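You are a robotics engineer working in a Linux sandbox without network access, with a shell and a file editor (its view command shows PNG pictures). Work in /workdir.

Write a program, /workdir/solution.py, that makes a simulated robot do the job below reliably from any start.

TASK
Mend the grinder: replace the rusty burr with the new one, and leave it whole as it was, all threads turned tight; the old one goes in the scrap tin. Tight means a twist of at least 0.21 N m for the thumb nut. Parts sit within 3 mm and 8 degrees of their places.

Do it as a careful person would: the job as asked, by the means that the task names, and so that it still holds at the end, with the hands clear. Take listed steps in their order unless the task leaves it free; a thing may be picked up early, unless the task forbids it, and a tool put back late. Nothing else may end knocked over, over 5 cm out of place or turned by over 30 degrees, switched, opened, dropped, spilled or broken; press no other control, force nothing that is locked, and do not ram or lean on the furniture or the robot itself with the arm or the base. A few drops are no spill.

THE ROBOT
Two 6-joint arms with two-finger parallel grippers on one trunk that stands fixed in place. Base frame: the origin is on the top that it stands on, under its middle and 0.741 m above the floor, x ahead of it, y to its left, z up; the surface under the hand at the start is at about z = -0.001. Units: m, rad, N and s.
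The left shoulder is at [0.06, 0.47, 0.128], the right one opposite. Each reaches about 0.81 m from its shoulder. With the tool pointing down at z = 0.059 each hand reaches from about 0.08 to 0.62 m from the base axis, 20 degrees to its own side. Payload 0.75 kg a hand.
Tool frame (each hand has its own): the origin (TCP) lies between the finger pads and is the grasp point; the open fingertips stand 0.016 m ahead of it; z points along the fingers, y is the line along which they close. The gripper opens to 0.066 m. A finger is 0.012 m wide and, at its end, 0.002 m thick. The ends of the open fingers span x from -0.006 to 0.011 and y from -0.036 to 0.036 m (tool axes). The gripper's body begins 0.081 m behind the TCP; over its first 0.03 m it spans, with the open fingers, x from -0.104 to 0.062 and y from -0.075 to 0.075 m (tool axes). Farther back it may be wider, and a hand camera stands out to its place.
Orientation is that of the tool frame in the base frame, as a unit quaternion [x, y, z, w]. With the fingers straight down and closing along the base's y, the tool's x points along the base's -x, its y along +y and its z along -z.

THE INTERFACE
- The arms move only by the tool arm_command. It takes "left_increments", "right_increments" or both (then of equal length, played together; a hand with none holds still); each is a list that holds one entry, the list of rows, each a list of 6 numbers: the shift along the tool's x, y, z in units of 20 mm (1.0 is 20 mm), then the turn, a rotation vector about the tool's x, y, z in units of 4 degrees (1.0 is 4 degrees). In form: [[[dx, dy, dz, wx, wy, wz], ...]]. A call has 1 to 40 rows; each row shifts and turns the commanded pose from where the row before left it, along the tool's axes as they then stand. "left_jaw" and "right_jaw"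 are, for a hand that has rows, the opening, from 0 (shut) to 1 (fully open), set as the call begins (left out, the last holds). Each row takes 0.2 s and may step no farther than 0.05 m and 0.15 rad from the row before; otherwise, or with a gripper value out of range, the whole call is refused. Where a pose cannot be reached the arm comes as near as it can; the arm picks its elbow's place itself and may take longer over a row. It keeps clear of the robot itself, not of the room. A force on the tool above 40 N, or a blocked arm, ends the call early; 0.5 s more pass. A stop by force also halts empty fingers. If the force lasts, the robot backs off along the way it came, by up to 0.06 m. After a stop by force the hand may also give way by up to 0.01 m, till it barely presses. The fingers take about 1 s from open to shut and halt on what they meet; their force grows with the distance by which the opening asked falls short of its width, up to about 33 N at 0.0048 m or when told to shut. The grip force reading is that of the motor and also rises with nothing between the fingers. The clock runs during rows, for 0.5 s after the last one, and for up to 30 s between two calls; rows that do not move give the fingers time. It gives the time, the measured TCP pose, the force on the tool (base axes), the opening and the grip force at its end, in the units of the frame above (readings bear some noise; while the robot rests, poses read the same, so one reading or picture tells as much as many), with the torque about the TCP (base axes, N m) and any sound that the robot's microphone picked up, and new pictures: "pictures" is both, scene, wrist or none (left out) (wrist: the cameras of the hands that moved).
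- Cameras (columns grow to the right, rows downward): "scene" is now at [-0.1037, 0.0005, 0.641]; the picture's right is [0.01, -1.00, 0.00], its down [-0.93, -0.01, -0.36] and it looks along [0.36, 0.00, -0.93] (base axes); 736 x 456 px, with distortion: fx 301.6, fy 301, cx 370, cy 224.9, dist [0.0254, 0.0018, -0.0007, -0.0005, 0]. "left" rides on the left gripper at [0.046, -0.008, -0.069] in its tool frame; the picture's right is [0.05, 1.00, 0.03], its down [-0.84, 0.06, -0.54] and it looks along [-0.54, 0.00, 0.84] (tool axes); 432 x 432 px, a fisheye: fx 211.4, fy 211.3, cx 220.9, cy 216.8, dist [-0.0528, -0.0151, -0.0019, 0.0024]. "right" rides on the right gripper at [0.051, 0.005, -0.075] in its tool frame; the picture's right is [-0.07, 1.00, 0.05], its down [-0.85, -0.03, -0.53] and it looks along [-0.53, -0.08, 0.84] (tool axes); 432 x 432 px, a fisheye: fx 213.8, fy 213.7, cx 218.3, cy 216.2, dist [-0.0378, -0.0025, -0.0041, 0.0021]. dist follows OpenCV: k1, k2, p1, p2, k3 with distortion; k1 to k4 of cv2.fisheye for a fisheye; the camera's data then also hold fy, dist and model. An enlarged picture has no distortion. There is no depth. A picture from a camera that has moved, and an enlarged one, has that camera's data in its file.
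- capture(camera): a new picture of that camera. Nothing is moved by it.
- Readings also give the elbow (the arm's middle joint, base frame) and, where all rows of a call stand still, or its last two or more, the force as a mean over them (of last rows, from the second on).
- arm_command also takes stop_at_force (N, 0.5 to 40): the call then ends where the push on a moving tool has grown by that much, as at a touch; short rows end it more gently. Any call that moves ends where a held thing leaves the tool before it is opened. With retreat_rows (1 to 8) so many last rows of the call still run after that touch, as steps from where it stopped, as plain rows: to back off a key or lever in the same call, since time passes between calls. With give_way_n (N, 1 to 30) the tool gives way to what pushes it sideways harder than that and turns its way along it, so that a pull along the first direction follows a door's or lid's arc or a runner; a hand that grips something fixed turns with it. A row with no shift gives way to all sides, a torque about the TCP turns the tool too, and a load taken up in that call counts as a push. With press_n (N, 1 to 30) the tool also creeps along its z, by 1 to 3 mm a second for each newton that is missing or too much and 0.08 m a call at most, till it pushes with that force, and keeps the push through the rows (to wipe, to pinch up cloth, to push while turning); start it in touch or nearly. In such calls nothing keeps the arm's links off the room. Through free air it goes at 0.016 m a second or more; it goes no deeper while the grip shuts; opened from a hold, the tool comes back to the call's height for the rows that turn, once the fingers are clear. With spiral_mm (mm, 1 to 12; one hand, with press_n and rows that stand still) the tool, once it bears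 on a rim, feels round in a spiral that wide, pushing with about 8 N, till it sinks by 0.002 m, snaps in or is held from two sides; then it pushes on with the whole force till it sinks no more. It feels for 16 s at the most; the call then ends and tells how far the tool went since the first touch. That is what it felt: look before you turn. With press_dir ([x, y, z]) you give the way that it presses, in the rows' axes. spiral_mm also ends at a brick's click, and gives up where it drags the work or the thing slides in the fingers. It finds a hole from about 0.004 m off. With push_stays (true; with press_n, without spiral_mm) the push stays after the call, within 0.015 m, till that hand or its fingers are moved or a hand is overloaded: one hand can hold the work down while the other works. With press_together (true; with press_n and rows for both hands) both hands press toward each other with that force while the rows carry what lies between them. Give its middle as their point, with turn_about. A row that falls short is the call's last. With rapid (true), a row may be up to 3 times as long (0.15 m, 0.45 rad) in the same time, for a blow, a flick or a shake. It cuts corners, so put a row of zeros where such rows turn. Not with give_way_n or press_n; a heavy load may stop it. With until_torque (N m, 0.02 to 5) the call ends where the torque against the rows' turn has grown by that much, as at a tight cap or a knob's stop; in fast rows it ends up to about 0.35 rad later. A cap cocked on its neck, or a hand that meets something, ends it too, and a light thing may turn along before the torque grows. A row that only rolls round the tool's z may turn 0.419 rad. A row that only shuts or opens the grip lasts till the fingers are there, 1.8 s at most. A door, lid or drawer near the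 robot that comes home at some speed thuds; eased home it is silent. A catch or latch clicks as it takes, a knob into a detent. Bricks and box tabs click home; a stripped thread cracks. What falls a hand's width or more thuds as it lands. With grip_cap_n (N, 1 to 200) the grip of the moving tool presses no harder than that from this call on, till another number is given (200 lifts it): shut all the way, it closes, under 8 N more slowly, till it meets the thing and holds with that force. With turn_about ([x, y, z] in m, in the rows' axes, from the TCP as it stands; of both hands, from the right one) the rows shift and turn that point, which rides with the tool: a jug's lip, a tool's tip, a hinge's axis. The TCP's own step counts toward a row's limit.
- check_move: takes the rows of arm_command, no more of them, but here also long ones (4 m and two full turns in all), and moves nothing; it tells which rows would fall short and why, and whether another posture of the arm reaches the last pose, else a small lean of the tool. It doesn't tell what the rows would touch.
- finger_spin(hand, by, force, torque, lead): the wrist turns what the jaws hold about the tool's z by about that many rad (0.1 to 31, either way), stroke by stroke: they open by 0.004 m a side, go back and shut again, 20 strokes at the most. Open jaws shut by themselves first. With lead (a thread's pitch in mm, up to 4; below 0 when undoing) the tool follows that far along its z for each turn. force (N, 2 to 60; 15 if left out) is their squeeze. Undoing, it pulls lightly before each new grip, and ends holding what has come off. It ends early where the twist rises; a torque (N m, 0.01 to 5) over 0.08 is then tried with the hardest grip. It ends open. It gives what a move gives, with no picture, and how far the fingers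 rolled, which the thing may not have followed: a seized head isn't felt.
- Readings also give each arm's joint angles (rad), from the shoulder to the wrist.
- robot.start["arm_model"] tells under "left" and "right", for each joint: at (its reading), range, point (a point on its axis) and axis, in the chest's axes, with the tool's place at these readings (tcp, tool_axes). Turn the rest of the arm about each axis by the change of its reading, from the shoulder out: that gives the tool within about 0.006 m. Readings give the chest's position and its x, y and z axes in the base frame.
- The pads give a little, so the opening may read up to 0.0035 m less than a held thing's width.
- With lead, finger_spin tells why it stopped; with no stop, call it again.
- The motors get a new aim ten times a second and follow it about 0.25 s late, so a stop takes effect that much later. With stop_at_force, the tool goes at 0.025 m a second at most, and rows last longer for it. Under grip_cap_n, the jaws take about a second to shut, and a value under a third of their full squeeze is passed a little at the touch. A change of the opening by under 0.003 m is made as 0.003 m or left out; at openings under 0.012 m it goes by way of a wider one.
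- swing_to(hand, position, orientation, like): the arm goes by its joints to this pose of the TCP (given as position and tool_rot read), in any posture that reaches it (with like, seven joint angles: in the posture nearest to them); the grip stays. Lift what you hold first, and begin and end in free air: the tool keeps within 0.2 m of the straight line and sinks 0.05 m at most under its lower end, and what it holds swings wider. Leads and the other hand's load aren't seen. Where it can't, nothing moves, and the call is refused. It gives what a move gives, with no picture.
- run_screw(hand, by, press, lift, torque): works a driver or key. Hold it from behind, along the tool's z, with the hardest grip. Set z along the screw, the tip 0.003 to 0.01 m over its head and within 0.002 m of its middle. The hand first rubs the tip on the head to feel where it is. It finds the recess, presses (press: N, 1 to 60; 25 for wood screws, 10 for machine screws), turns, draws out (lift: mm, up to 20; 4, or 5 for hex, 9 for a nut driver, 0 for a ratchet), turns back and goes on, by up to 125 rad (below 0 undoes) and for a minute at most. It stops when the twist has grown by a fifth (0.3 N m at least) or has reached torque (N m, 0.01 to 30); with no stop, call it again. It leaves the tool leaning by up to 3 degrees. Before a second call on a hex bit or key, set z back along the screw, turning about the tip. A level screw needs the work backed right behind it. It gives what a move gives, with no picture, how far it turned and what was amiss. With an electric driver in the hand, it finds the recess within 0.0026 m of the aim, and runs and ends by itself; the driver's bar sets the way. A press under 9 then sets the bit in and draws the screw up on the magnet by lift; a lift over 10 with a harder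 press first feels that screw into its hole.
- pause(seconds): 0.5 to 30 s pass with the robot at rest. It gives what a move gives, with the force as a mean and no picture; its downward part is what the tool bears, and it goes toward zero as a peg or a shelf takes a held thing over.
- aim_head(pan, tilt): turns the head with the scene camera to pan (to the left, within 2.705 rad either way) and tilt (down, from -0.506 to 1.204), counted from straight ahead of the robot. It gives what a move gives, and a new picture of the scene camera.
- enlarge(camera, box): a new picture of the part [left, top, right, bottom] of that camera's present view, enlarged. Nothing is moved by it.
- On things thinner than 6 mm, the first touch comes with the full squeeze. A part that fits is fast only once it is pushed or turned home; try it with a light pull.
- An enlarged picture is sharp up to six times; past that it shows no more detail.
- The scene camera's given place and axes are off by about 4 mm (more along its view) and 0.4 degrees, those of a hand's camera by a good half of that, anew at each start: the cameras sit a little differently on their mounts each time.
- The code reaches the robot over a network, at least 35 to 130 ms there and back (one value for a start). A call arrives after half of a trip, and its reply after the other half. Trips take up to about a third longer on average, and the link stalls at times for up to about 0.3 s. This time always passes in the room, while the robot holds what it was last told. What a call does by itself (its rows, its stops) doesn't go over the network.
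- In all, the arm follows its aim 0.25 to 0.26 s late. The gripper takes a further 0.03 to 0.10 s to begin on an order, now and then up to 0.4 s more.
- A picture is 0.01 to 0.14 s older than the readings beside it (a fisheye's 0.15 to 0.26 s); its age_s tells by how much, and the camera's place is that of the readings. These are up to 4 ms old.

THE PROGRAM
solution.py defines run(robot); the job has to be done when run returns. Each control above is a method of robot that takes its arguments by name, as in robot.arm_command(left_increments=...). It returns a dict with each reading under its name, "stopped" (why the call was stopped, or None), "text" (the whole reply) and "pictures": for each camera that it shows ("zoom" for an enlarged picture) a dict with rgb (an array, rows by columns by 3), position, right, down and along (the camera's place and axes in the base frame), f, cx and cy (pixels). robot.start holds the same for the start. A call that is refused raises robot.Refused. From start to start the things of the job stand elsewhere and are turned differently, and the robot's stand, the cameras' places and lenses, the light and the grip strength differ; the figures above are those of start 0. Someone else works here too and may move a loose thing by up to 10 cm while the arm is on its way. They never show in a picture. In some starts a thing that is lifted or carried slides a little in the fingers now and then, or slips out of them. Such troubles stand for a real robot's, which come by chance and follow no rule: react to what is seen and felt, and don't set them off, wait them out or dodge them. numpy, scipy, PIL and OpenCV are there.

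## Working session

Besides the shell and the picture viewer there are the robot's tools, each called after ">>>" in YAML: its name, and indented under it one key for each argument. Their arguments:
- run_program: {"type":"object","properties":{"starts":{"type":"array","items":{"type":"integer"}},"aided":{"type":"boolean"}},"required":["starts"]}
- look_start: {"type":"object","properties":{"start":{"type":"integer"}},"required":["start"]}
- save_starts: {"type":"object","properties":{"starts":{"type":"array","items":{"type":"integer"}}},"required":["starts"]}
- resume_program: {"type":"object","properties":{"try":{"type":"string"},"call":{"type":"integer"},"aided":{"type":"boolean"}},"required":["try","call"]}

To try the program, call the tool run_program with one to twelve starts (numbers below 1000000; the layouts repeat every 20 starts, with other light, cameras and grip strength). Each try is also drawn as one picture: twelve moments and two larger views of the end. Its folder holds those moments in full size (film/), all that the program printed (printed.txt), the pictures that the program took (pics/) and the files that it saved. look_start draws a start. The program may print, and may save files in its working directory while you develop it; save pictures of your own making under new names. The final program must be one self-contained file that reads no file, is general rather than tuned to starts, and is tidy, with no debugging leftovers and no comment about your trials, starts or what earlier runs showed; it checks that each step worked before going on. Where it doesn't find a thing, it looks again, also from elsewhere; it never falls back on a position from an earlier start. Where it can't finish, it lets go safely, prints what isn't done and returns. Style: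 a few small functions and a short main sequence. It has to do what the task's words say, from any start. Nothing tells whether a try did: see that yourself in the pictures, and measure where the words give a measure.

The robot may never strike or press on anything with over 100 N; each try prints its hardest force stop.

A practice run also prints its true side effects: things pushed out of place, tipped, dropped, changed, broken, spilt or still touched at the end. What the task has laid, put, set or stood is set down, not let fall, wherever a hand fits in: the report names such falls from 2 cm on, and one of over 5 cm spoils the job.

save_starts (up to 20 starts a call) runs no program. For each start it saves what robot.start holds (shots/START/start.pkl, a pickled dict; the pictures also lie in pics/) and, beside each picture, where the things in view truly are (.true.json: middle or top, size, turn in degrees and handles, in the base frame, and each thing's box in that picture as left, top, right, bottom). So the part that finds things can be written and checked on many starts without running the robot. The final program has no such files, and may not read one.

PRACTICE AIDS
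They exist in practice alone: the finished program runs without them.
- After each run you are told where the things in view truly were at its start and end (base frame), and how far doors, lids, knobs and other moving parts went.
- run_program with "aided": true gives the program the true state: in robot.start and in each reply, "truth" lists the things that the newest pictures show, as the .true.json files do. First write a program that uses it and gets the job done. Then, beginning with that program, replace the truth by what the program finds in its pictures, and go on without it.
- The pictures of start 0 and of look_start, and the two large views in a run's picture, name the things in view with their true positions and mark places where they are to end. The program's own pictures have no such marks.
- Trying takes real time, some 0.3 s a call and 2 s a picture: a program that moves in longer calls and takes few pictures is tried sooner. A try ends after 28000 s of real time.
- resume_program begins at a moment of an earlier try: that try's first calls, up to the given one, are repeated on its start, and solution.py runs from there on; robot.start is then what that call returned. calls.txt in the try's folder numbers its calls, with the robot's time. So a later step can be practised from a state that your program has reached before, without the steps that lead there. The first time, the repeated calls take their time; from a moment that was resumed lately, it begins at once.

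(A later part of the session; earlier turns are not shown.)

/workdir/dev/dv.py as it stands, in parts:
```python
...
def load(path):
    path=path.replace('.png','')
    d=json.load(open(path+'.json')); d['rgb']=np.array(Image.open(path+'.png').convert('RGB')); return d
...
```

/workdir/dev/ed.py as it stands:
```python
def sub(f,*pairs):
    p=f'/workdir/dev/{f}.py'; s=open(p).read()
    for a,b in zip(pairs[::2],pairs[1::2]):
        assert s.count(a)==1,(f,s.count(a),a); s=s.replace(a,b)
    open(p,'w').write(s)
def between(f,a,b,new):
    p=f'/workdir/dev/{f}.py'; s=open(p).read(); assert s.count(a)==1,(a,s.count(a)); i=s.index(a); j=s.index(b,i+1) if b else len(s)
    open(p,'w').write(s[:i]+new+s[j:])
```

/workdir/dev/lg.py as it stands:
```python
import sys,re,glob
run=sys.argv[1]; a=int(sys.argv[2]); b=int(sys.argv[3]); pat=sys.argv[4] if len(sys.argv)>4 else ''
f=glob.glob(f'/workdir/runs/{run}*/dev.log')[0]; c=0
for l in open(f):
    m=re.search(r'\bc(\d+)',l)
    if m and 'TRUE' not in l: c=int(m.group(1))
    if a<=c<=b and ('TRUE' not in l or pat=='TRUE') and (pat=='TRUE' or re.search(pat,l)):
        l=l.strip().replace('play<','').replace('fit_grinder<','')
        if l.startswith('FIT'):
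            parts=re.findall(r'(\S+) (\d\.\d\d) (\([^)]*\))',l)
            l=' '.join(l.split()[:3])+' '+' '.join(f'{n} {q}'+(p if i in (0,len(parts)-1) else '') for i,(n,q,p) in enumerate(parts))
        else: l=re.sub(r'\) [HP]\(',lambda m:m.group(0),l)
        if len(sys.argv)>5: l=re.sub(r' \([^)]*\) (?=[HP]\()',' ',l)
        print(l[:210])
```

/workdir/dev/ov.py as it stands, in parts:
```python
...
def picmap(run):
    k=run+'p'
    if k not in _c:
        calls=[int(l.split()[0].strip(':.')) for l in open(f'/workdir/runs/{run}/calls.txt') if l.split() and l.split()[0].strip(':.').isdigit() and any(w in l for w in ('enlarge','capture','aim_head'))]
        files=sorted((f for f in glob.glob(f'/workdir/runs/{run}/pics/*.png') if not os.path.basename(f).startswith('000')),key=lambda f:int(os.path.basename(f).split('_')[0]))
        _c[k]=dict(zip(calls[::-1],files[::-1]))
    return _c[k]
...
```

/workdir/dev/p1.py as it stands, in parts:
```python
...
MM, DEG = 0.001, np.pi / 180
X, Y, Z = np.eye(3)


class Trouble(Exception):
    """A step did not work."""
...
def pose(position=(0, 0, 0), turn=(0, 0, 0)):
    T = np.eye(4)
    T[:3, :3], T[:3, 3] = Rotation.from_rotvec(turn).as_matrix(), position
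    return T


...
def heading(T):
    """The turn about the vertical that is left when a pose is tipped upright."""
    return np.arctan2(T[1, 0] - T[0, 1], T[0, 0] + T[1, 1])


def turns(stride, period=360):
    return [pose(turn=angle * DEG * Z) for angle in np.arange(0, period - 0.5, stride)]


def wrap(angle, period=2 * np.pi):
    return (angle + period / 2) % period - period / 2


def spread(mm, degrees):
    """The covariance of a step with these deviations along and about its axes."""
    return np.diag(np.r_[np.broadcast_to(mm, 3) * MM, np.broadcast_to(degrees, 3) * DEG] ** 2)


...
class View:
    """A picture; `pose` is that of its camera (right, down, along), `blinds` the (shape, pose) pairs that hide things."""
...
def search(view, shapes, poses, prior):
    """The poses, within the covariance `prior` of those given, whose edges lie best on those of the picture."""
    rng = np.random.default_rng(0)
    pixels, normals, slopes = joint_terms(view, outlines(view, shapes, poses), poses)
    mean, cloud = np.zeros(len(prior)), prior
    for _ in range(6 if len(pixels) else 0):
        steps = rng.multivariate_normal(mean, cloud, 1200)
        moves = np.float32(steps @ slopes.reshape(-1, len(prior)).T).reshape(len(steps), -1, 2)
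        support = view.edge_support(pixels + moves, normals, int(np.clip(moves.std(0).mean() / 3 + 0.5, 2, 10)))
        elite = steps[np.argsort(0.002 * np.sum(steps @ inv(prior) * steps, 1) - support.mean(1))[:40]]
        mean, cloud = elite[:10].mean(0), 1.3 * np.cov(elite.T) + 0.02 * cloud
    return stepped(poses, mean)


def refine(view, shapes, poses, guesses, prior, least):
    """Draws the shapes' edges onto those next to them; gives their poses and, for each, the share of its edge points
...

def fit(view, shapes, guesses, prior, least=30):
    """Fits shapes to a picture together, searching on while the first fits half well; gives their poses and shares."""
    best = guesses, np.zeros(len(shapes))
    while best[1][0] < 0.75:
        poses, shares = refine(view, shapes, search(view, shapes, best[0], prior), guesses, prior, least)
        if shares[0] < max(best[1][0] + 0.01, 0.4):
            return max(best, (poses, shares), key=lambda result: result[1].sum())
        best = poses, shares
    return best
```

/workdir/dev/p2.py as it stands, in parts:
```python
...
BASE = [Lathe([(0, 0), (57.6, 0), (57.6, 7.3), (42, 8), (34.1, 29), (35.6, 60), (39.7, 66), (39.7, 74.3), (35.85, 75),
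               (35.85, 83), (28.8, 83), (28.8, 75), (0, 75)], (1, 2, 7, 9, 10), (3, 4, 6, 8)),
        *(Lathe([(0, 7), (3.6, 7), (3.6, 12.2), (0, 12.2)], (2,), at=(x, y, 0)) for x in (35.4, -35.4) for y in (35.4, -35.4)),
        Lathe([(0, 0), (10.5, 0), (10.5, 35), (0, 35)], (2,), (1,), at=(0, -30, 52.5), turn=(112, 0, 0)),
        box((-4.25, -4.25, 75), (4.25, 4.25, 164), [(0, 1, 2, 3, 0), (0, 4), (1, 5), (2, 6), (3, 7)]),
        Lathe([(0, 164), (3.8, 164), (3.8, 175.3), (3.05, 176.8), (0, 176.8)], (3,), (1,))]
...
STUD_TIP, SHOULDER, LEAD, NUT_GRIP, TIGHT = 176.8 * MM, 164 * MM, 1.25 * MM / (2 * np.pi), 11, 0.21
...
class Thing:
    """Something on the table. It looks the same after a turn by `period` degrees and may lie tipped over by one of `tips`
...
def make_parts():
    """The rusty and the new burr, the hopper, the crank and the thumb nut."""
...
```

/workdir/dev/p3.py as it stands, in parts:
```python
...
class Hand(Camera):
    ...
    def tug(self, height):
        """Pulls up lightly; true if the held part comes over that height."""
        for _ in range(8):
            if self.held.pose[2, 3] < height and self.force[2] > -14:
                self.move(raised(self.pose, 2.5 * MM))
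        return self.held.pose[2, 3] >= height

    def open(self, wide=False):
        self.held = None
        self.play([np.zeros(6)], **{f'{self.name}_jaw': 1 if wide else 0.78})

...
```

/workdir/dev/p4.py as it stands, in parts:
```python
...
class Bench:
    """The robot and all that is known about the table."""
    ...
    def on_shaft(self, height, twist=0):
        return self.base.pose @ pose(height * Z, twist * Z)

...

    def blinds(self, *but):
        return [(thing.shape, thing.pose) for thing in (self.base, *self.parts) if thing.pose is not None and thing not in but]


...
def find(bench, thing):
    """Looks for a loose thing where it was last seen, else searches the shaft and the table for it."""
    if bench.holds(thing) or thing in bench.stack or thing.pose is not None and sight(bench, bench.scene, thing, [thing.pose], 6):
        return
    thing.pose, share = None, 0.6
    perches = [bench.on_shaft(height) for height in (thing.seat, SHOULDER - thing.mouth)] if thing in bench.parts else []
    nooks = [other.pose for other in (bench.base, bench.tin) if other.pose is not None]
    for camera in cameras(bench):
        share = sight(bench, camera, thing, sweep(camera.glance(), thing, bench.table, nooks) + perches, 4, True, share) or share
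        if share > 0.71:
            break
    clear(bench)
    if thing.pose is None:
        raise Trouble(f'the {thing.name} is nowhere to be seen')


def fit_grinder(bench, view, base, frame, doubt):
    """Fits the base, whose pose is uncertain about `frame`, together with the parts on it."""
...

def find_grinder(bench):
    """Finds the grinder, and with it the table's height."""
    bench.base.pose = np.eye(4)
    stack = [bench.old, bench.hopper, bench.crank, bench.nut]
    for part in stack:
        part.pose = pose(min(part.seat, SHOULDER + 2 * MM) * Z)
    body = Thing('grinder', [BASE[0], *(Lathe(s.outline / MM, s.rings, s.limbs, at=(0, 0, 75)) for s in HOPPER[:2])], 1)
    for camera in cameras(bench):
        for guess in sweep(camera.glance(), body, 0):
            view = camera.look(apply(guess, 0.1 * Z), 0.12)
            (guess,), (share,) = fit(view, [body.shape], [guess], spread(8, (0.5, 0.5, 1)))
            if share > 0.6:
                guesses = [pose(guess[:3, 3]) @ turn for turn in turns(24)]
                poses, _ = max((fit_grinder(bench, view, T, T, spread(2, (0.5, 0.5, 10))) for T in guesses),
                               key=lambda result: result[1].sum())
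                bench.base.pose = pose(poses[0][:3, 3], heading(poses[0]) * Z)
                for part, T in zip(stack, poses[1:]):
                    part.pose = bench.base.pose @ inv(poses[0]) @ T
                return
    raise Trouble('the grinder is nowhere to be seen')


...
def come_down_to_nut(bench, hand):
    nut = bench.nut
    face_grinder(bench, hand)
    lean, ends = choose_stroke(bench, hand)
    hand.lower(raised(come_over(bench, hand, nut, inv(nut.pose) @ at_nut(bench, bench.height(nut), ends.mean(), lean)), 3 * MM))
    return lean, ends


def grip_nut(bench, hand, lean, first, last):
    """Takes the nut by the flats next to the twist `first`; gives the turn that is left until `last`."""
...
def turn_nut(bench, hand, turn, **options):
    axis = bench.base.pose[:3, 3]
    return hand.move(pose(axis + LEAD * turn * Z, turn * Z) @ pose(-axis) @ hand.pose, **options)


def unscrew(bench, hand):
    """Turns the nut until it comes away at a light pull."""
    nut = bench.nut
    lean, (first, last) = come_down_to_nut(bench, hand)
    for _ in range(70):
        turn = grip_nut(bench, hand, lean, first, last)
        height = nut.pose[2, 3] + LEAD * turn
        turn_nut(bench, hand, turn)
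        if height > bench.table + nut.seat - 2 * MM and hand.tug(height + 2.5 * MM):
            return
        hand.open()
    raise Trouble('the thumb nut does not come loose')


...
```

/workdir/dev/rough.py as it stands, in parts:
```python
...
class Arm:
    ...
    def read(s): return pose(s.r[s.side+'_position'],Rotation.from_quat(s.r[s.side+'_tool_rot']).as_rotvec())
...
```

```bash
cd /workdir/dev; python3 - <<'EOF'
from ed import *
between('p1','def fit(view',None,'''def fit(view, shapes, guesses, prior, least=30):
    """Fits shapes to a picture together, searching on while the first or the last fits half well; gives poses and shares."""
    best = guesses, np.zeros(len(shapes))
    while best[1][[0, -1]].min() < 0.75:
        poses, shares = refine(view, shapes, search(view, shapes, best[0], prior), guesses, prior, least)
        if shares[0] < 0.4 or (shares - best[1])[[0, -1]].mean() < 0.01:
            return max(best, (poses, shares), key=lambda result: result[1][[0, -1]].sum())
        best = poses, shares
    return best
''')
sub('p1',"""    rng = np.random.default_rng(0)
""","","steps = rng.multivariate_normal","steps = DICE.multivariate_normal",
"X, Y, Z = np.eye(3)\n","X, Y, Z = np.eye(3)\nDICE = np.random.default_rng(0)\n")
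between('p4','''            if share > 0.6:
                guesses = [pose(guess''',"    raise Trouble('the grinder is nowhere",'''            if share > 0.6 and orient_grinder(bench, view, guess[:3, 3]):
                return
''')
sub('p4','''def find_grinder(bench):''','''def orient_grinder(bench, view, position):
    """Tries the whole grinder every way round on a spot; true, with the poses noted, if its crank fits one of them."""
    stack = bench.stack
    fits = [fit_grinder(bench, view, T, T, spread(2, (0.5, 0.5, 10))) for T in (pose(position) @ turn for turn in turns(18))]
    poses, shares = max(fits, key=lambda result: result[1][[0, 2, 3]].sum())  # base, hopper and crank tell the way
    if shares[3] > 0.68:
        bench.base.pose = pose(poses[0][:3, 3], heading(poses[0]) * Z)
        for part, T in zip(stack, poses[1:]):
            part.pose = bench.base.pose @ inv(poses[0]) @ T
    return shares[3] > 0.68


def find_grinder(bench):''',
'''    stack = [bench.old, bench.hopper, bench.crank, bench.nut]
    for part in stack:
''','''    for part in (bench.old, bench.hopper, bench.crank, bench.nut):
''',
'''    perches = [bench.on_shaft(height) for height in (thing.seat, SHOULDER - thing.mouth)] if thing in bench.parts else []
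''','''    perches = bench.perches(thing) if thing in bench.parts else []
''',
'''    def blinds(self, *but):''','''    def perches(self, part):
        """The ways in which a part may have landed on the shaft."""
        return [self.on_shaft(height) @ turn for height in (part.seat, SHOULDER - part.mouth)
                for turn in turns(30 if part is self.crank else 360)]

    def blinds(self, *but):''',
'''    for _ in range(70):
        turn = grip_nut(bench, hand, lean, first, last)
        height = nut.pose[2, 3] + LEAD * turn
        turn_nut(bench, hand, turn)
        if height > bench.table + nut.seat - 2 * MM and hand.tug(height + 2.5 * MM):
''','''    for stroke in range(70):
        turn = grip_nut(bench, hand, lean, first, last)
        height = nut.pose[2, 3] + LEAD * turn
        if stroke or height < nearly_off:
            turn_nut(bench, hand, turn)
        if height > nearly_off and hand.tug(height + 2.5 * MM):
''',
'''    nut = bench.nut
    lean, (first, last) = come_down''','''    nut, nearly_off = bench.nut, bench.table + bench.nut.seat - 2 * MM
    lean, (first, last) = come_down''')
EOF
cat > t23.py <<'EOF'
from ov import *
from multiprocessing import Pool
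class H: held=None
def job(run):
    F=[f for f in fits(run).values() if 'find_grinder' in f['who'] and f['names']==['?']][-1]
    v=View(load(picmap(run)[F['call']]),F['camera'])
    b=Bench.__new__(Bench); b.left=b.right=H(); b.base=Thing('g',BASE,360); b.old,b.new,b.hopper,b.crank,b.nut=b.parts=make_parts()
    b.base.pose=np.eye(4)
    for part in (b.old,b.hopper,b.crank,b.nut): part.pose=pose(min(part.seat,SHOULDER+2*MM)*Z)
    t=time.time()
    R=[fit_grinder(b,v,T,T,spread(2,(.5,.5,10))) for T in (pose(F['poses'][0][:3,3])@u for u in turns(18))]
    R.sort(key=lambda r:-r[1][[0,2,3]].sum())
    h=heading(R[0][0][0]); W=[r for r in R if abs(wrap(heading(r[0][0])-h))>0.1]
    return f'{run} h{h/DEG:.1f} n{len(R)-len(W)} {R[0][1].round(2)} wrong {W[0][1].round(2)} maxcrank {max(r[1][3] for r in W):.2f} t{time.time()-t:.0f}'
runs=[os.path.basename(d) for d in sorted(glob.glob('/workdir/runs/02[467]_*'))]
with Pool(2) as p:
    for s in p.imap(job,runs): print(s,flush=True)
EOF
time OMP_NUM_THREADS=1 python3 t23.py
```

```text
024_start18 h-86.7 n1 [0.84 0.91 0.95 0.86 0.91] wrong [0.67 0.91 0.86 0.89 0.92] maxcrank 0.89 t18
024_start20 h-87.4 n2 [0.82 0.96 0.99 0.8  0.91] wrong [0.67 0.99 0.9  0.82 0.91] maxcrank 0.82 t17
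024_start21 h-89.9 n1 [0.81 0.88 0.99 0.79 0.89] wrong [0.62 0.88 0.87 0.8  0.88] maxcrank 0.80 t17
024_start22 h-88.5 n3 [0.79 0.83 0.99 0.78 0.91] wrong [0.69 0.76 0.89 0.47 0.91] maxcrank 0.51 t15
024_start24 h-83.9 n2 [0.85 0.88 0.95 0.83 0.89] wrong [0.82 0.89 0.92 0.38 0.89] maxcrank 0.51 t15
024_start25 h-88.8 n2 [0.84 0.87 0.99 0.79 0.91] wrong [0.66 0.89 0.88 0.78 0.9 ] maxcrank 0.78 t16
024_start27 h-86.1 n2 [0.84 0.92 0.95 0.86 0.89] wrong [0.79 0.92 0.88 0.59 0.89] maxcrank 0.66 t15
024_start3 h-84.0 n2 [0.86 0.89 0.97 0.9  0.89] wrong [0.77 0.84 0.87 0.47 0.89] maxcrank 0.56 t16
024_start32 h-86.9 n2 [0.82 0.83 0.98 0.66 0.98] wrong [0.81 0.83 0.91 0.4  0.98] maxcrank 0.47 t16
024_start35 h-94.4 n2 [0.85 0.87 0.99 0.79 0.93] wrong [0.71 0.82 0.92 0.45 0.93] maxcrank 0.46 t16
024_start37 h-83.4 n2 [0.79 0.92 0.99 0.74 0.95] wrong [0.67 0.89 0.91 0.52 0.96] maxcrank 0.52 t14
024_start6 h-95.0 n2 [0.84 0.88 0.95 0.88 0.9 ] wrong [0.79 0.73 0.92 0.53 0.9 ] maxcrank 0.53 t16
026_start23 h-84.6 n2 [0.87 0.92 0.95 0.84 0.89] wrong [0.75 0.96 0.87 0.48 0.88] maxcrank 0.57 t15
026_start26 h-95.1 n2 [0.84 0.95 0.97 0.91 0.91] wrong [0.79 0.97 0.92 0.53 0.87] maxcrank 0.60 t15
026_start28 h-82.9 n2 [0.84 0.86 0.91 0.86 0.94] wrong [0.77 0.85 0.85 0.65 0.94] maxcrank 0.65 t15
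026_start29 h-95.7 n2 [0.82 0.85 0.95 0.83 0.93] wrong [0.63 0.86 0.88 0.82 0.93] maxcrank 0.82 t15
026_start30 h-90.9 n1 [0.81 0.9  0.98 0.79 0.92] wrong [0.63 0.91 0.85 0.78 0.91] maxcrank 0.78 t15
026_start31 h-92.9 n2 [0.82 0.89 0.94 0.83 0.89] wrong [0.74 0.95 0.89 0.5  0.9 ] maxcrank 0.59 t16
026_start33 h-91.6 n3 [0.85 0.95 0.95 0.86 0.93] wrong [0.75 0.95 0.9  0.53 0.93] maxcrank 0.53 t15
026_start34 h-85.9 n2 [0.81 0.82 0.99 0.76 0.87] wrong [0.72 0.85 0.85 0.43 0.89] maxcrank 0.50 t15
026_start36 h-91.2 n2 [0.85 0.94 0.97 0.87 0.91] wrong [0.79 0.77 0.91 0.5  0.9 ] maxcrank 0.55 t16
026_start38 h-86.3 n2 [0.85 0.84 0.94 0.83 0.9 ] wrong [0.67 0.85 0.83 0.85 0.91] maxcrank 0.85 t16
026_start39 h-95.1 n2 [0.84 0.89 0.94 0.9  0.91] wrong [0.78 0.94 0.9  0.52 0.91] maxcrank 0.58 t14
026_start52 h-87.0 n2 [0.81 0.95 0.99 0.77 0.97] wrong [0.79 0.95 0.92 0.37 0.97] maxcrank 0.48 t15
027_start40 h-87.1 n2 [0.82 0.86 0.98 0.81 0.93] wrong [0.71 0.82 0.94 0.57 0.93] maxcrank 0.59 t14
027_start41 h-90.5 n2 [0.83 0.88 0.97 0.71 0.91] wrong [0.7  0.8  0.87 0.47 0.91] maxcrank 0.53 t15
027_start42 h-88.7 n2 [0.81 0.82 0.99 0.77 0.9 ] wrong [0.64 0.81 0.86 0.78 0.89] maxcrank 0.78 t15
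027_start43 h-84.1 n2 [0.87 0.83 0.94 0.84 0.91] wrong [0.64 0.8  0.88 0.59 0.9 ] maxcrank 0.59 t15
027_start44 h-84.6 n3 [0.81 0.88 0.95 0.81 0.87] wrong [0.79 0.88 0.92 0.4  0.87] maxcrank 0.50 t16
027_start45 h-89.1 n3 [0.81 0.79 0.97 0.77 0.88] wrong [0.72 0.76 0.89 0.45 0.88] maxcrank 0.45 t16
027_start46 h-94.7 n2 [0.85 0.96 0.97 0.86 0.9 ] wrong [0.79 0.73 0.93 0.52 0.89] maxcrank 0.52 t15
027_start47 h-86.0 n1 [0.84 0.91 0.94 0.87 0.88] wrong [0.67 0.93 0.87 0.89 0.88] maxcrank 0.89 t15
027_start48 h-83.4 n2 [0.81 0.91 0.94 0.88 0.92] wrong [0.77 0.9  0.88 0.72 0.91] maxcrank 0.72 t15
027_start49 h-95.8 n2 [0.84 0.88 0.97 0.85 0.91] wrong [0.78 0.89 0.92 0.43 0.94] maxcrank 0.56 t15
027_start50 h-90.9 n1 [0.8  0.84 0.95 0.8  0.95] wrong [0.66 0.89 0.86 0.78 0.95] maxcrank 0.78 t14
027_start51 h-92.6 n2 [0.82 0.87 0.94 0.83 0.89] wrong [0.76 0.9  0.88 0.54 0.88] maxcrank 0.55 t16
real	4m40.868s
user	9m2.742s
sys	0m8.586s
```

```bash
cd /workdir/dev; python3 - <<'EOF'
from ed import *
between('p4','def orient_grinder','def find_grinder','''def orient_grinder(bench, view, position):
    """Tries the whole grinder every way round on a spot; true, with the poses noted, if its crank fits one of them."""
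    stack, angles = bench.stack, np.radians(range(0, 360, 20))
    for _ in range(2):
        fits = [fit_grinder(bench, view, T, T, spread(2, (0.5, 0.5, 10))) for T in (pose(position, a * Z) for a in angles)]
        poses, shares = max(fits, key=lambda result: result[1][[0, 2, 3]].sum())  # base, hopper and crank tell the way
        angles = heading(poses[3]) + np.radians([-3, 0, 3])
    if shares[3] < 0.6:
        return False
    bench.base.pose = pose(poses[0][:3, 3], heading(poses[0]) * Z)
    for part, T in zip(stack, poses[1:]):
        part.pose = bench.base.pose @ inv(poses[0]) @ T
    return True


''')
EOF
./mk.sh p1.py p2.py p3.py p4.py log.py; python3 -c "import ast;ast.parse(open('../solution.py').read())"
```

```text
(no output)
```

>>> run_program:
  starts: [49,53,54,55,56,57,58,59,60,61,62,72]

```text
start 49: the program ran to its end; ended at 954 s after 713 calls; force stops 0; side effects: none; picture: runs/028_start49/film.png
truly, at the start (base frame, m): new burr middle [0.248, -0.194, 0.019], turned -35.0 degrees; brass hopper middle [0.323, -0.072, 0.111], turned -95.0 degrees; grinder handle middle [0.32, -0.105, 0.168], turned -95.0 degrees; thumb nut middle [0.323, -0.072, 0.17], turned -95.0 degrees; rusty burr middle [0.323, -0.072, 0.094], turned -95.0 degrees; scrap tin top [0.315, 0.206, 0.001], turned -121.0 degrees; leaflet middle [0.504, -0.321, 0.129], turned -86.0 degrees; scrap tin middle [0.315, 0.206, 0.011], turned -121.0 degrees
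truly, at the end (base frame, m): new burr middle [0.324, -0.071, 0.094], turned -6.0 degrees; brass hopper middle [0.324, -0.071, 0.111], turned -96.0 degrees; grinder handle middle [0.32, -0.105, 0.168], turned -97.0 degrees; thumb nut middle [0.323, -0.072, 0.17], turned 156.0 degrees; rusty burr middle [0.326, 0.198, 0.023], turned -80.0 degrees; scrap tin top [0.315, 0.206, 0.001], turned -121.0 degrees; leaflet middle [0.504, -0.321, 0.129], turned -86.0 degrees; scrap tin middle [0.315, 0.206, 0.011], turned -121.0 degrees
The grinder is mended.
real 1131s cpu 61s

start 53: the program ran to its end; ended at 943 s after 692 calls; force stops 0; side effects: none; picture: runs/028_start53/film.png
truly, at the start (base frame, m): new burr middle [0.036, -0.104, 0.021], turned 175.0 degrees; brass hopper middle [0.214, 0.006, 0.113], turned -92.0 degrees; grinder handle middle [0.213, -0.028, 0.17], turned -92.0 degrees; thumb nut middle [0.214, 0.006, 0.172], turned -92.0 degrees; rusty burr middle [0.214, 0.006, 0.096], turned -92.0 degrees; scrap tin top [0.232, 0.164, 0.003], turned -122.0 degrees; scrap tin middle [0.232, 0.164, 0.013], turned -122.0 degrees; leaflet middle [0.537, -0.196, 0.131], turned -94.0 degrees
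truly, at the end (base frame, m): new burr middle [0.214, 0.006, 0.096], turned 178.0 degrees; brass hopper middle [0.215, 0.007, 0.113], turned -93.0 degrees; grinder handle middle [0.212, -0.028, 0.17], turned -94.0 degrees; thumb nut middle [0.214, 0.006, 0.172], turned -155.0 degrees; rusty burr middle [0.233, 0.157, 0.025], turned -81.0 degrees; scrap tin top [0.232, 0.164, 0.003], turned -122.0 degrees; leaflet middle [0.537, -0.196, 0.131], turned -94.0 degrees; scrap tin middle [0.232, 0.164, 0.013], turned -122.0 degrees
The grinder is mended.
real 1109s cpu 66s

start 54: the program ran to its end; ended at 937 s after 710 calls; force stops 0; side effects: none; picture: runs/028_start54/film.png
truly, at the start (base frame, m): new burr middle [0.143, -0.249, 0.016], turned -13.0 degrees; brass hopper middle [0.162, -0.098, 0.108], turned -85.0 degrees; grinder handle middle [0.164, -0.131, 0.165], turned -85.0 degrees; thumb nut middle [0.162, -0.098, 0.167], turned -85.0 degrees; rusty burr middle [0.162, -0.098, 0.091], turned -85.0 degrees; scrap tin top [0.023, 0.179, -0.002], turned -35.0 degrees; leaflet middle [0.439, -0.213, 0.126], turned -102.0 degrees
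truly, at the end (base frame, m): new burr middle [0.162, -0.097, 0.091], turned 5.0 degrees; brass hopper middle [0.162, -0.097, 0.108], turned -86.0 degrees; grinder handle middle [0.164, -0.131, 0.165], turned -87.0 degrees; thumb nut middle [0.162, -0.098, 0.167], turned 167.0 degrees; rusty burr middle [0.018, 0.168, 0.02], turned -99.0 degrees; scrap tin top [0.023, 0.179, -0.002], turned -35.0 degrees; leaflet middle [0.439, -0.213, 0.126], turned -102.0 degrees
The grinder is mended.
real 1085s cpu 60s

start 55: the program ran to its end; ended at 1141 s after 797 calls; force stops 0; side effects: none; picture: runs/028_start55/film.png
truly, at the start (base frame, m): new burr middle [0.103, -0.165, 0.018], turned 84.0 degrees; brass hopper middle [0.169, -0.015, 0.11], turned -95.0 degrees; grinder handle middle [0.167, -0.049, 0.165], turned -95.0 degrees; thumb nut middle [0.169, -0.015, 0.171], turned -28.0 degrees; rusty burr middle [0.169, -0.015, 0.093], turned -95.0 degrees; scrap tin top [0.302, 0.177, 0.0], turned -49.0 degrees; leaflet middle [0.388, -0.177, 0.128], turned -101.0 degrees; scrap tin middle [0.302, 0.177, 0.01], turned -49.0 degrees
truly, at the end (base frame, m): new burr middle [0.17, -0.015, 0.093], turned 84.0 degrees; brass hopper middle [0.169, -0.015, 0.11], turned -97.0 degrees; grinder handle middle [0.165, -0.048, 0.167], turned -97.0 degrees; thumb nut middle [0.169, -0.015, 0.169], turned -24.0 degrees; rusty burr middle [0.307, 0.17, 0.022], turned -61.0 degrees; scrap tin top [0.302, 0.177, 0.0], turned -49.0 degrees; leaflet middle [0.388, -0.177, 0.128], turned -101.0 degrees; scrap tin middle [0.302, 0.177, 0.01], turned -49.0 degrees
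[c132] Trouble: the right arm does not get through.
[c189] Trouble: the hopper slipped out of the fingers.
[c437] Trouble: the hopper is not where it should be.
[c550] Trouble: the crank slipped out of the fingers.
The grinder is mended.
real 1409s cpu 192s

start 56: the program ran to its end; ended at 1590 s after 1343 calls; force stops 0; side effects: none; picture: runs/028_start56/film.png
truly, at the start (base frame, m): new burr middle [0.335, -0.169, 0.018], turned -132.0 degrees; brass hopper middle [0.379, -0.031, 0.11], turned -92.0 degrees; grinder handle middle [0.378, -0.066, 0.165], turned -92.0 degrees; thumb nut middle [0.379, -0.031, 0.172], turned -160.0 degrees; rusty burr middle [0.379, -0.031, 0.093], turned -92.0 degrees; scrap tin top [0.291, 0.19, 0.0], turned -92.0 degrees; scrap tin middle [0.291, 0.19, 0.01], turned -92.0 degrees
truly, at the end (base frame, m): new burr middle [0.379, -0.031, 0.093], turned -92.0 degrees; brass hopper middle [0.379, -0.03, 0.11], turned -91.0 degrees; grinder handle middle [0.377, -0.064, 0.167], turned -93.0 degrees; thumb nut middle [0.379, -0.031, 0.17], turned -65.0 degrees; rusty burr middle [0.291, 0.185, 0.022], turned -80.0 degrees; scrap tin top [0.291, 0.19, 0.0], turned -92.0 degrees; scrap tin middle [0.291, 0.19, 0.01], turned -92.0 degrees
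[c617] Trouble: the new burr is not where it should be.
The grinder is mended.
real 1699s cpu 113s

start 57: the program ran to its end; ended at 1480 s after 1161 calls; force stops 0; side effects: none; picture: runs/028_start57/film.png
truly, at the start (base frame, m): new burr middle [0.08, -0.076, 0.022], turned -77.0 degrees; brass hopper middle [0.147, 0.036, 0.114], turned -83.0 degrees; grinder handle middle [0.15, 0.003, 0.171], turned -83.0 degrees; thumb nut middle [0.147, 0.036, 0.173], turned -83.0 degrees; rusty burr middle [0.147, 0.036, 0.097], turned -83.0 degrees; scrap tin top [0.111, 0.21, 0.004], turned -82.0 degrees; leaflet middle [0.375, -0.223, 0.132], turned -83.0 degrees; scrap tin middle [0.111, 0.21, 0.014], turned -82.0 degrees
truly, at the end (base frame, m): new burr middle [0.146, 0.036, 0.097], turned -84.0 degrees; brass hopper middle [0.146, 0.037, 0.114], turned -85.0 degrees; grinder handle middle [0.149, 0.003, 0.171], turned -85.0 degrees; thumb nut middle [0.147, 0.036, 0.173], turned -13.0 degrees; rusty burr middle [0.114, 0.211, 0.026], turned -77.0 degrees; scrap tin top [0.111, 0.21, 0.004], turned -82.0 degrees; leaflet middle [0.375, -0.223, 0.132], turned -83.0 degrees; scrap tin middle [0.111, 0.21, 0.014], turned -82.0 degrees
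[c400] Trouble: the hopper slipped out of the fingers.
[c645] Trouble: the hopper is not where it should be.
The grinder is mended.
real 1689s cpu 200s

start 58: the program ran to its end; ended at 1300 s after 1070 calls; force stops 0; side effects: none; picture: runs/028_start58/film.png
truly, at the start (base frame, m): new burr middle [0.412, -0.168, 0.021], turned 45.0 degrees; brass hopper middle [0.348, -0.03, 0.113], turned -86.0 degrees; grinder handle middle [0.35, -0.064, 0.17], turned -86.0 degrees; thumb nut middle [0.348, -0.03, 0.172], turned -86.0 degrees; rusty burr middle [0.348, -0.03, 0.096], turned -86.0 degrees; scrap tin top [0.228, 0.162, 0.003], turned -125.0 degrees; scrap tin middle [0.228, 0.162, 0.013], turned -125.0 degrees; leaflet middle [0.578, -0.178, 0.131], turned -95.0 degrees
truly, at the end (base frame, m): new burr middle [0.348, -0.03, 0.096], turned 94.0 degrees; brass hopper middle [0.349, -0.029, 0.113], turned -87.0 degrees; grinder handle middle [0.35, -0.063, 0.17], turned -88.0 degrees; thumb nut middle [0.348, -0.03, 0.172], turned -61.0 degrees; rusty burr middle [0.237, 0.152, 0.025], turned -81.0 degrees; scrap tin top [0.228, 0.162, 0.003], turned -125.0 degrees
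The grinder is mended.
real 1427s cpu 71s

start 59: the program ran to its end; ended at 922 s after 676 calls; force stops 0; side effects: none; picture: runs/028_start59/film.png
truly, at the start (base frame, m): new burr middle [0.252, -0.204, 0.015], turned 130.0 degrees; brass hopper middle [0.344, -0.056, 0.107], turned -95.0 degrees; grinder handle middle [0.341, -0.091, 0.162], turned -95.0 degrees; thumb nut middle [0.344, -0.056, 0.169], turned -165.0 degrees; rusty burr middle [0.344, -0.056, 0.09], turned -95.0 degrees; scrap tin top [0.233, 0.223, -0.003], turned -131.0 degrees; leaflet middle [0.516, -0.315, 0.126], turned -87.0 degrees; scrap tin middle [0.233, 0.223, 0.007], turned -131.0 degrees
truly, at the end (base frame, m): new burr middle [0.344, -0.056, 0.09], turned 175.0 degrees; brass hopper middle [0.345, -0.056, 0.107], turned -96.0 degrees; grinder handle middle [0.34, -0.089, 0.164], turned -97.0 degrees; thumb nut middle [0.344, -0.056, 0.166], turned 157.0 degrees; rusty burr middle [0.239, 0.212, 0.019], turned -81.0 degrees; scrap tin top [0.233, 0.223, -0.003], turned -131.0 degrees; leaflet middle [0.516, -0.315, 0.126], turned -87.0 degrees; scrap tin middle [0.233, 0.223, 0.007], turned -131.0 degrees
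The grinder is mended.
real 1080s cpu 59s

start 60: the program ran to its end; ended at 930 s after 701 calls; force stops 0; side effects: none; picture: runs/028_start60/film.png
truly, at the start (base frame, m): new burr middle [0.245, -0.106, 0.021], turned -53.0 degrees; brass hopper middle [0.181, 0.019, 0.113], turned -87.0 degrees; grinder handle middle [0.183, -0.014, 0.169], turned -87.0 degrees; thumb nut middle [0.181, 0.019, 0.173], turned 83.0 degrees; rusty burr middle [0.181, 0.019, 0.096], turned -87.0 degrees; scrap tin top [0.112, 0.29, 0.003], turned -56.0 degrees; scrap tin middle [0.112, 0.29, 0.013], turned -56.0 degrees; leaflet middle [0.478, -0.184, 0.132], turned -101.0 degrees
truly, at the end (base frame, m): new burr middle [0.181, 0.02, 0.096], turned 2.0 degrees; brass hopper middle [0.182, 0.02, 0.113], turned -89.0 degrees; grinder handle middle [0.182, -0.014, 0.17], turned -89.0 degrees; thumb nut middle [0.181, 0.019, 0.173], turned 73.0 degrees; rusty burr middle [0.113, 0.288, 0.025], turned -99.0 degrees; scrap tin top [0.112, 0.29, 0.003], turned -56.0 degrees; scrap tin middle [0.112, 0.29, 0.013], turned -56.0 degrees; leaflet middle [0.478, -0.184, 0.132], turned -101.0 degrees
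The grinder is mended.
real 1115s cpu 67s

start 61: the program ran to its end; ended at 1000 s after 707 calls; force stops 0; side effects: none; picture: runs/028_start61/film.png
truly, at the start (base frame, m): new burr middle [0.084, -0.23, 0.022], turned 156.0 degrees; brass hopper middle [0.172, -0.098, 0.114], turned -90.0 degrees; grinder handle middle [0.172, -0.132, 0.17], turned -90.0 degrees; thumb nut middle [0.172, -0.098, 0.174], turned 143.0 degrees; rusty burr middle [0.172, -0.098, 0.097], turned -90.0 degrees; scrap tin top [0.118, 0.096, 0.004], turned -91.0 degrees; leaflet middle [0.401, -0.227, 0.133], turned -95.0 degrees
truly, at the end (base frame, m): new burr middle [0.172, -0.097, 0.097], turned 179.0 degrees; brass hopper middle [0.172, -0.097, 0.114], turned -92.0 degrees; grinder handle middle [0.171, -0.131, 0.171], turned -92.0 degrees; thumb nut middle [0.172, -0.098, 0.173], turned 26.0 degrees; rusty burr middle [0.12, 0.091, 0.026], turned -98.0 degrees; scrap tin top [0.118, 0.096, 0.004], turned -91.0 degrees; leaflet middle [0.401, -0.227, 0.133], turned -95.0 degrees
The grinder is mended.
real 1145s cpu 61s

start 62: the program ran to its end; ended at 915 s after 695 calls; force stops 0; side effects: none; picture: runs/028_start62/film.png
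truly, at the start (base frame, m): new burr middle [0.142, -0.187, 0.021], turned 61.0 degrees; brass hopper middle [0.168, -0.074, 0.113], turned -89.0 degrees; grinder handle middle [0.168, -0.107, 0.17], turned -89.0 degrees; thumb nut middle [0.168, -0.074, 0.172], turned -89.0 degrees; rusty burr middle [0.168, -0.074, 0.096], turned -89.0 degrees; scrap tin top [0.103, 0.155, 0.003], turned -85.0 degrees; leaflet middle [0.468, -0.273, 0.131], turned -93.0 degrees
truly, at the end (base frame, m): new burr middle [0.168, -0.074, 0.096], turned 92.0 degrees; brass hopper middle [0.168, -0.073, 0.113], turned -89.0 degrees; grinder handle middle [0.167, -0.107, 0.17], turned -91.0 degrees; thumb nut middle [0.168, -0.074, 0.172], turned 162.0 degrees; rusty burr middle [0.099, 0.152, 0.025], turned -79.0 degrees; scrap tin top [0.103, 0.155, 0.003], turned -85.0 degrees; leaflet middle [0.468, -0.273, 0.131], turned -93.0 degrees
The grinder is mended.
real 1042s cpu 60s

start 72: the program ran to its end; ended at 336 s after 204 calls; force stops 12, the hardest at 50 N; side effects: none; picture: runs/028_start72/film.png
truly, at the start (base frame, m): new burr middle [0.068, -0.196, 0.012], turned 13.0 degrees; brass hopper middle [0.149, 0.002, 0.104], turned -87.0 degrees; grinder handle middle [0.15, -0.031, 0.161], turned -87.0 degrees; thumb nut middle [0.149, 0.002, 0.164], turned -87.0 degrees; rusty burr middle [0.149, 0.002, 0.087], turned -87.0 degrees; scrap tin top [0.183, 0.158, -0.006], turned -96.0 degrees; leaflet middle [0.434, -0.321, 0.123], turned -98.0 degrees; scrap tin middle [0.183, 0.158, 0.004], turned -96.0 degrees
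truly, at the end (base frame, m): new burr middle [0.068, -0.196, 0.012], turned 13.0 degrees; brass hopper middle [0.149, 0.001, 0.104], turned -87.0 degrees; grinder handle middle [-0.072, -0.221, 0.008], turned -41.0 degrees; thumb nut middle [0.178, -0.176, -0.001], turned 98.0 degrees; rusty burr middle [0.149, 0.002, 0.087], turned -87.0 degrees; scrap tin top [0.183, 0.158, -0.006], turned -96.0 degrees; scrap tin middle [0.183, 0.158, 0.004], turned -96.0 degrees; leaflet middle [0.434, -0.321, 0.123], turned -98.0 degrees
[c189] Trouble: the hopper slipped out of the fingers.
[c190] Trouble: the right arm does not get through.
[c191] Trouble: the right arm does not get through.
[c192] Trouble: the right arm does not get through.
[c193] Trouble: the right arm does not get through.
[c194] Trouble: the right arm does not get through.
[c195] Trouble: the right arm does not get through.
[c196] Trouble: the right arm does not get through.
[c197] Trouble: the right arm does not get through.
[c198] Trouble: the right arm does not get through.
[c199] Trouble: the right arm does not get through.
[c200] Trouble: the right arm does not get through.
[c203] Trouble: the right arm does not get through.
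[c204] Trouble: the right arm does not get through.
Not done: take off the hopper; put the rusty burr in the scrap tin; stand the parts ready; put on the new burr; put on the hopper; put on the crank; put on the thumb nut; tighten the thumb nut; check that the rusty burr is still in the scrap tin; get the hands clear.
real 411s cpu 28s
```

```bash
cd /workdir/dev; python3 lg.py 028_start72 165 205 '' s; ls ../runs/028_start72/film; python3 lg.py 028_start55 122 136 '' s
```

```text
c165 t285 r rest<look<sight H(198.9,-253.5,68.0|h-153.5 t1.1,-7.8) F[ 0  0 -6] M-0.08 w51.7
FIT39 c166 sight<look_again<set_down crank 0.97(2.8,1.3,-0.5|h-1.2 t-0.0,-1.8)
c167 t288 r move<go H(198.4,-254.3,231.3|h-153.2 t1.2,-7.9) F[ 0  1 -5] M0.06 w51.7
c168 t293 r move<go H(482.2,93.9,309.2|h86.9 t1.8,1.6) F[-6  0 -5] M0.03 w51.7
c169 t294 r move<go H(478.9,98.2,315.0|h86.7 t0.2,0.3) F[-3  0 -4] M0.01 w51.7
c171 t295 r open<face_grinder H(479.0,98.3,315.1|h86.7 t0.1,0.3) F[-3  0 -5] M0.01 w51.7
c172 t300 r move<go H(41.7,-5.5,232.4|h166.2 t-1.6,-4.5) F[ -2 -10  -6] M-0.05 w51.7
c173 t301 r move<go H(36.7,-10.0,238.1|h166.8 t0.3,-5.4) F[-3 -8 -6] M-0.02 w51.7
c174 t302 r rest<look<locate H(36.8,-9.7,238.1|h166.6 t0.3,-5.4) F[-2 -4 -4] M0.00 w51.7
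FIT40 c175 locate<face_grinder base 0.87(0.3,-0.5,1.3|h0.2 t0.0,-0.1) burr 0.86 hopper 0.94(0.1,-0.5,1.2|h-0.2 t0.1,0.0)
c176 t304 r move<go H(0.7,0.6,209.7|h-179.8 t-0.4,-10.6) F[-1 -3  2] M-0.03 w51.7
c177 t305 r rest<look<locate H(0.6,0.5,209.7|h-179.8 t-0.4,-10.6) F[ 0 -3  1] M0.04 w51.7
FIT41 c178 locate<confirm base 0.91(0.3,-0.2,-1.1|h0.3 t-0.2,-0.0) burr 0.53 hopper 0.97(0.2,0.1,-1.2|h0.2 t-0.1,0.0)
c179 t307 r move<lower H(-1.6,0.1,188.4|h-179.4 t0.1,-10.6) F[0 2 4] M0.00 w51.7
c180 t309 r move<lower H(0.2,0.6,162.4|h-179.7 t0.0,-10.0) F[1 2 4] M-0.02 w51.7
c181 t310 r move<lower H(-0.3,-0.3,154.8|h-179.6 t0.1,-9.9) F[0 1 4] M0.05 w51.7
c182 t311 r move<lower H(-0.2,-0.0,152.4|h-179.7 t0.0,-10.0) F[0 3 4] M0.01 w51.7
c183 t311 r move<lower H(-0.3,-0.2,149.3|h-179.7 t0.0,-10.0) F[0 2 4] M0.02 w51.7
c184 t312 r move<lower H(-0.4,0.0,146.7|h-179.7 t0.0,-10.0) F[1 1 4] M-0.02 w51.7
c185 t313 r move<lower H(-0.5,-0.2,144.3|h-179.7 t0.1,-9.7) F[0 0 2] M0.02 w51.7
c186 t314 r move<lower H(0.3,-0.3,142.9|h-179.7 t0.1,-9.6) F[0 2 5] M-0.01 w51.7
c187 t315 r close<take_off H(0.4,0.2,142.9|h-179.8 t0.0,-9.5) F[0 0 3] M-0.05 w24.5
c188 t316 r move<lift P(2.1,-0.3,81.2|h0.5 t0.0,-0.7) F[-2 -4 -7] M0.04 w24.5
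TROUBLE c189 the hopper slipped out of the fingers
c189 t318 r move<lift H(1.8,-0.3,162.5|h-179.9 t0.1,-8.3) F[-2 -6 -5] M0.03 w9.0 stopped in row 4 (right hand): the held thing left the tool; the comma
c190 t319 r move<go H(2.0,-0.3,163.7|h-179.8 t0.9,-4.9) F[2 1 6] M-0.01 w9.0 stopped in row 4 (right hand): the force on the tool passed its limit
TROUBLE c190 the right arm does not get through
c191 t320 r move<go H(1.7,-0.2,164.6|h-179.8 t1.1,-2.8) F[ 2 10  8] M-0.03 w9.0 stopped in row 4 (right hand): the force on the tool passed its limit
TROUBLE c191 the right arm does not get through
c192 t322 r move<go H(1.6,-0.0,165.5|h-179.8 t1.6,-0.2) F[ 2 10  8] M-0.02 w9.0 stopped in row 4 (right hand): the force on the tool passed its limit
TROUBLE c192 the right arm does not get through
c193 t323 r move<go H(1.7,0.1,166.4|h-179.9 t2.2,2.3) F[ 2 10  9] M-0.04 w9.0 stopped in row 4 (right hand): the force on the tool passed its limit
TROUBLE c193 the right arm does not get through
c194 t325 r move<go H(1.5,0.1,167.1|h-179.8 t2.5,4.4) F[ 2 12  8] M-0.04 w9.0 stopped in row 4 (right hand): the force on the tool passed its limit
TROUBLE c194 the right arm does not get through
c195 t326 r move<go H(1.3,0.2,167.7|h-179.9 t2.9,6.7) F[ 2 13  8] M-0.05 w9.0 stopped in row 4 (right hand): the force on the tool passed its limit
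TROUBLE c195 the right arm does not get through
c196 t327 r move<go H(1.1,0.5,168.4|h-179.7 t3.4,9.2) F[1 5 5] M-0.02 w9.0 stopped in row 4 (right hand): the force on the tool passed its limit
TROUBLE c196 the right arm does not get through
c197 t329 r move<go H(0.9,0.5,169.1|h-179.8 t3.7,11.9) F[ 2 14 10] M-0.01 w9.2 stopped in row 4 (right hand): the force on the tool passed its limit
TROUBLE c197 the right arm does not get through
c198 t330 r move<go H(0.3,0.6,170.0|h-179.7 t4.0,14.3) F[ 3 14 10] M-0.04 w9.2 stopped in row 4 (right hand): the force on the tool passed its limit
TROUBLE c198 the right arm does not get through
c199 t331 r move<go H(0.1,0.8,170.5|h-179.7 t4.4,15.9) F[ 4 18 10] M-0.03 w9.2 stopped in row 4 (right hand): the force on the tool passed its limit
TROUBLE c199 the right arm does not get through
c200 t332 r move<go H(0.1,1.0,171.3|h-179.6 t4.7,18.0) F[ 4 18 10] M0.00 w9.2 stopped in row 4 (right hand): the force on the tool passed its limit
TROUBLE c200 the right arm does not get through
c201 t334 r move<go H(-0.2,1.3,171.7|h-179.4 t5.0,19.1) F[ -6 -25 -27] M0.07 w9.2
c202 t334 r move<go H(-0.0,1.3,171.6|h-179.4 t5.0,19.1) F[  4  19 -11] M0.09 w9.2
c203 t335 r move<go H(-0.1,1.3,171.6|h-179.4 t4.9,19.1) F[ -1   1 -21] M0.08 w9.2
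TROUBLE c203 the right arm does not get through
c204 t336 r move<go H(-0.0,1.2,171.6|h-179.4 t5.0,19.0) F[ 2 12  8] M0.02 w9.2 stopped in row 2 (right hand): the force on the tool passed its limit
TROUBLE c204 the right arm does not get through
00_0s.png
01_12s.png
02_39s.png
03_66s.png
04_93s.png
05_118s.png
06_145s.png
07_175s.png
08_210s.png
09_258s.png
10_294s.png
11_336s.png
c122 t223 r move<lower H(0.7,0.1,166.8|h160.2 t0.2,0.2) F[0 2 4] M-0.05 w51.8
c123 t223 r move<lower H(0.9,0.1,164.3|h160.2 t0.2,0.2) F[0 2 3] M-0.02 w51.8
c124 t224 r move<lower H(1.2,-0.1,160.9|h160.3 t0.2,0.2) F[1 2 3] M0.02 w51.8
c125 t225 r close<take_off H(1.0,-0.4,160.4|h160.2 t0.6,0.1) F[-1 -4  0] M0.00 w26.6
c126 t226 r move<lift P(-0.3,-0.2,161.4|h0.2 t1.0,7.4) F[-2 -7 -6] M-0.02 w26.6
c127 t227 r move<lift P(0.9,-0.6,171.6|h0.2 t0.7,7.0) F[-2 -5 -5] M-0.04 w26.6
c128 t229 r move<lift P(-1.2,0.4,188.3|h0.1 t1.0,7.8) F[-2 -6 -5] M0.03 w26.6
c129 t230 r move<lift P(-0.0,0.2,198.0|h0.1 t1.1,7.5) F[-1 -1 -4] M0.01 w26.6
c130 t233 r move<go P(117.5,-149.1,198.3|h43.6 t1.1,3.0) F[-2 10  1] M0.00 w26.6
c131 t233 r move<go P(117.6,-149.1,198.5|h43.6 t1.2,3.1) F[-1  9  2] M-0.02 w26.6
c132 t234 r move<go P(117.6,-149.1,198.5|h43.6 t1.2,3.1) F[-1  9  1] M-0.02 w26.6
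TROUBLE c132 the right arm does not get through
c133 t235 r move<go P(119.8,-148.4,203.6|h43.7 t0.9,2.6) F[ 0  1 -6] M0.01 w26.6
c134 t240 r move<go P(442.2,129.9,295.6|h-65.2 t-0.6,7.4) F[-5  0 -6] M-0.01 w26.6
c135 t241 r move<go P(443.9,131.1,301.6|h-66.1 t1.2,7.5) F[ 0  0 -7] M0.04 w26.6
```

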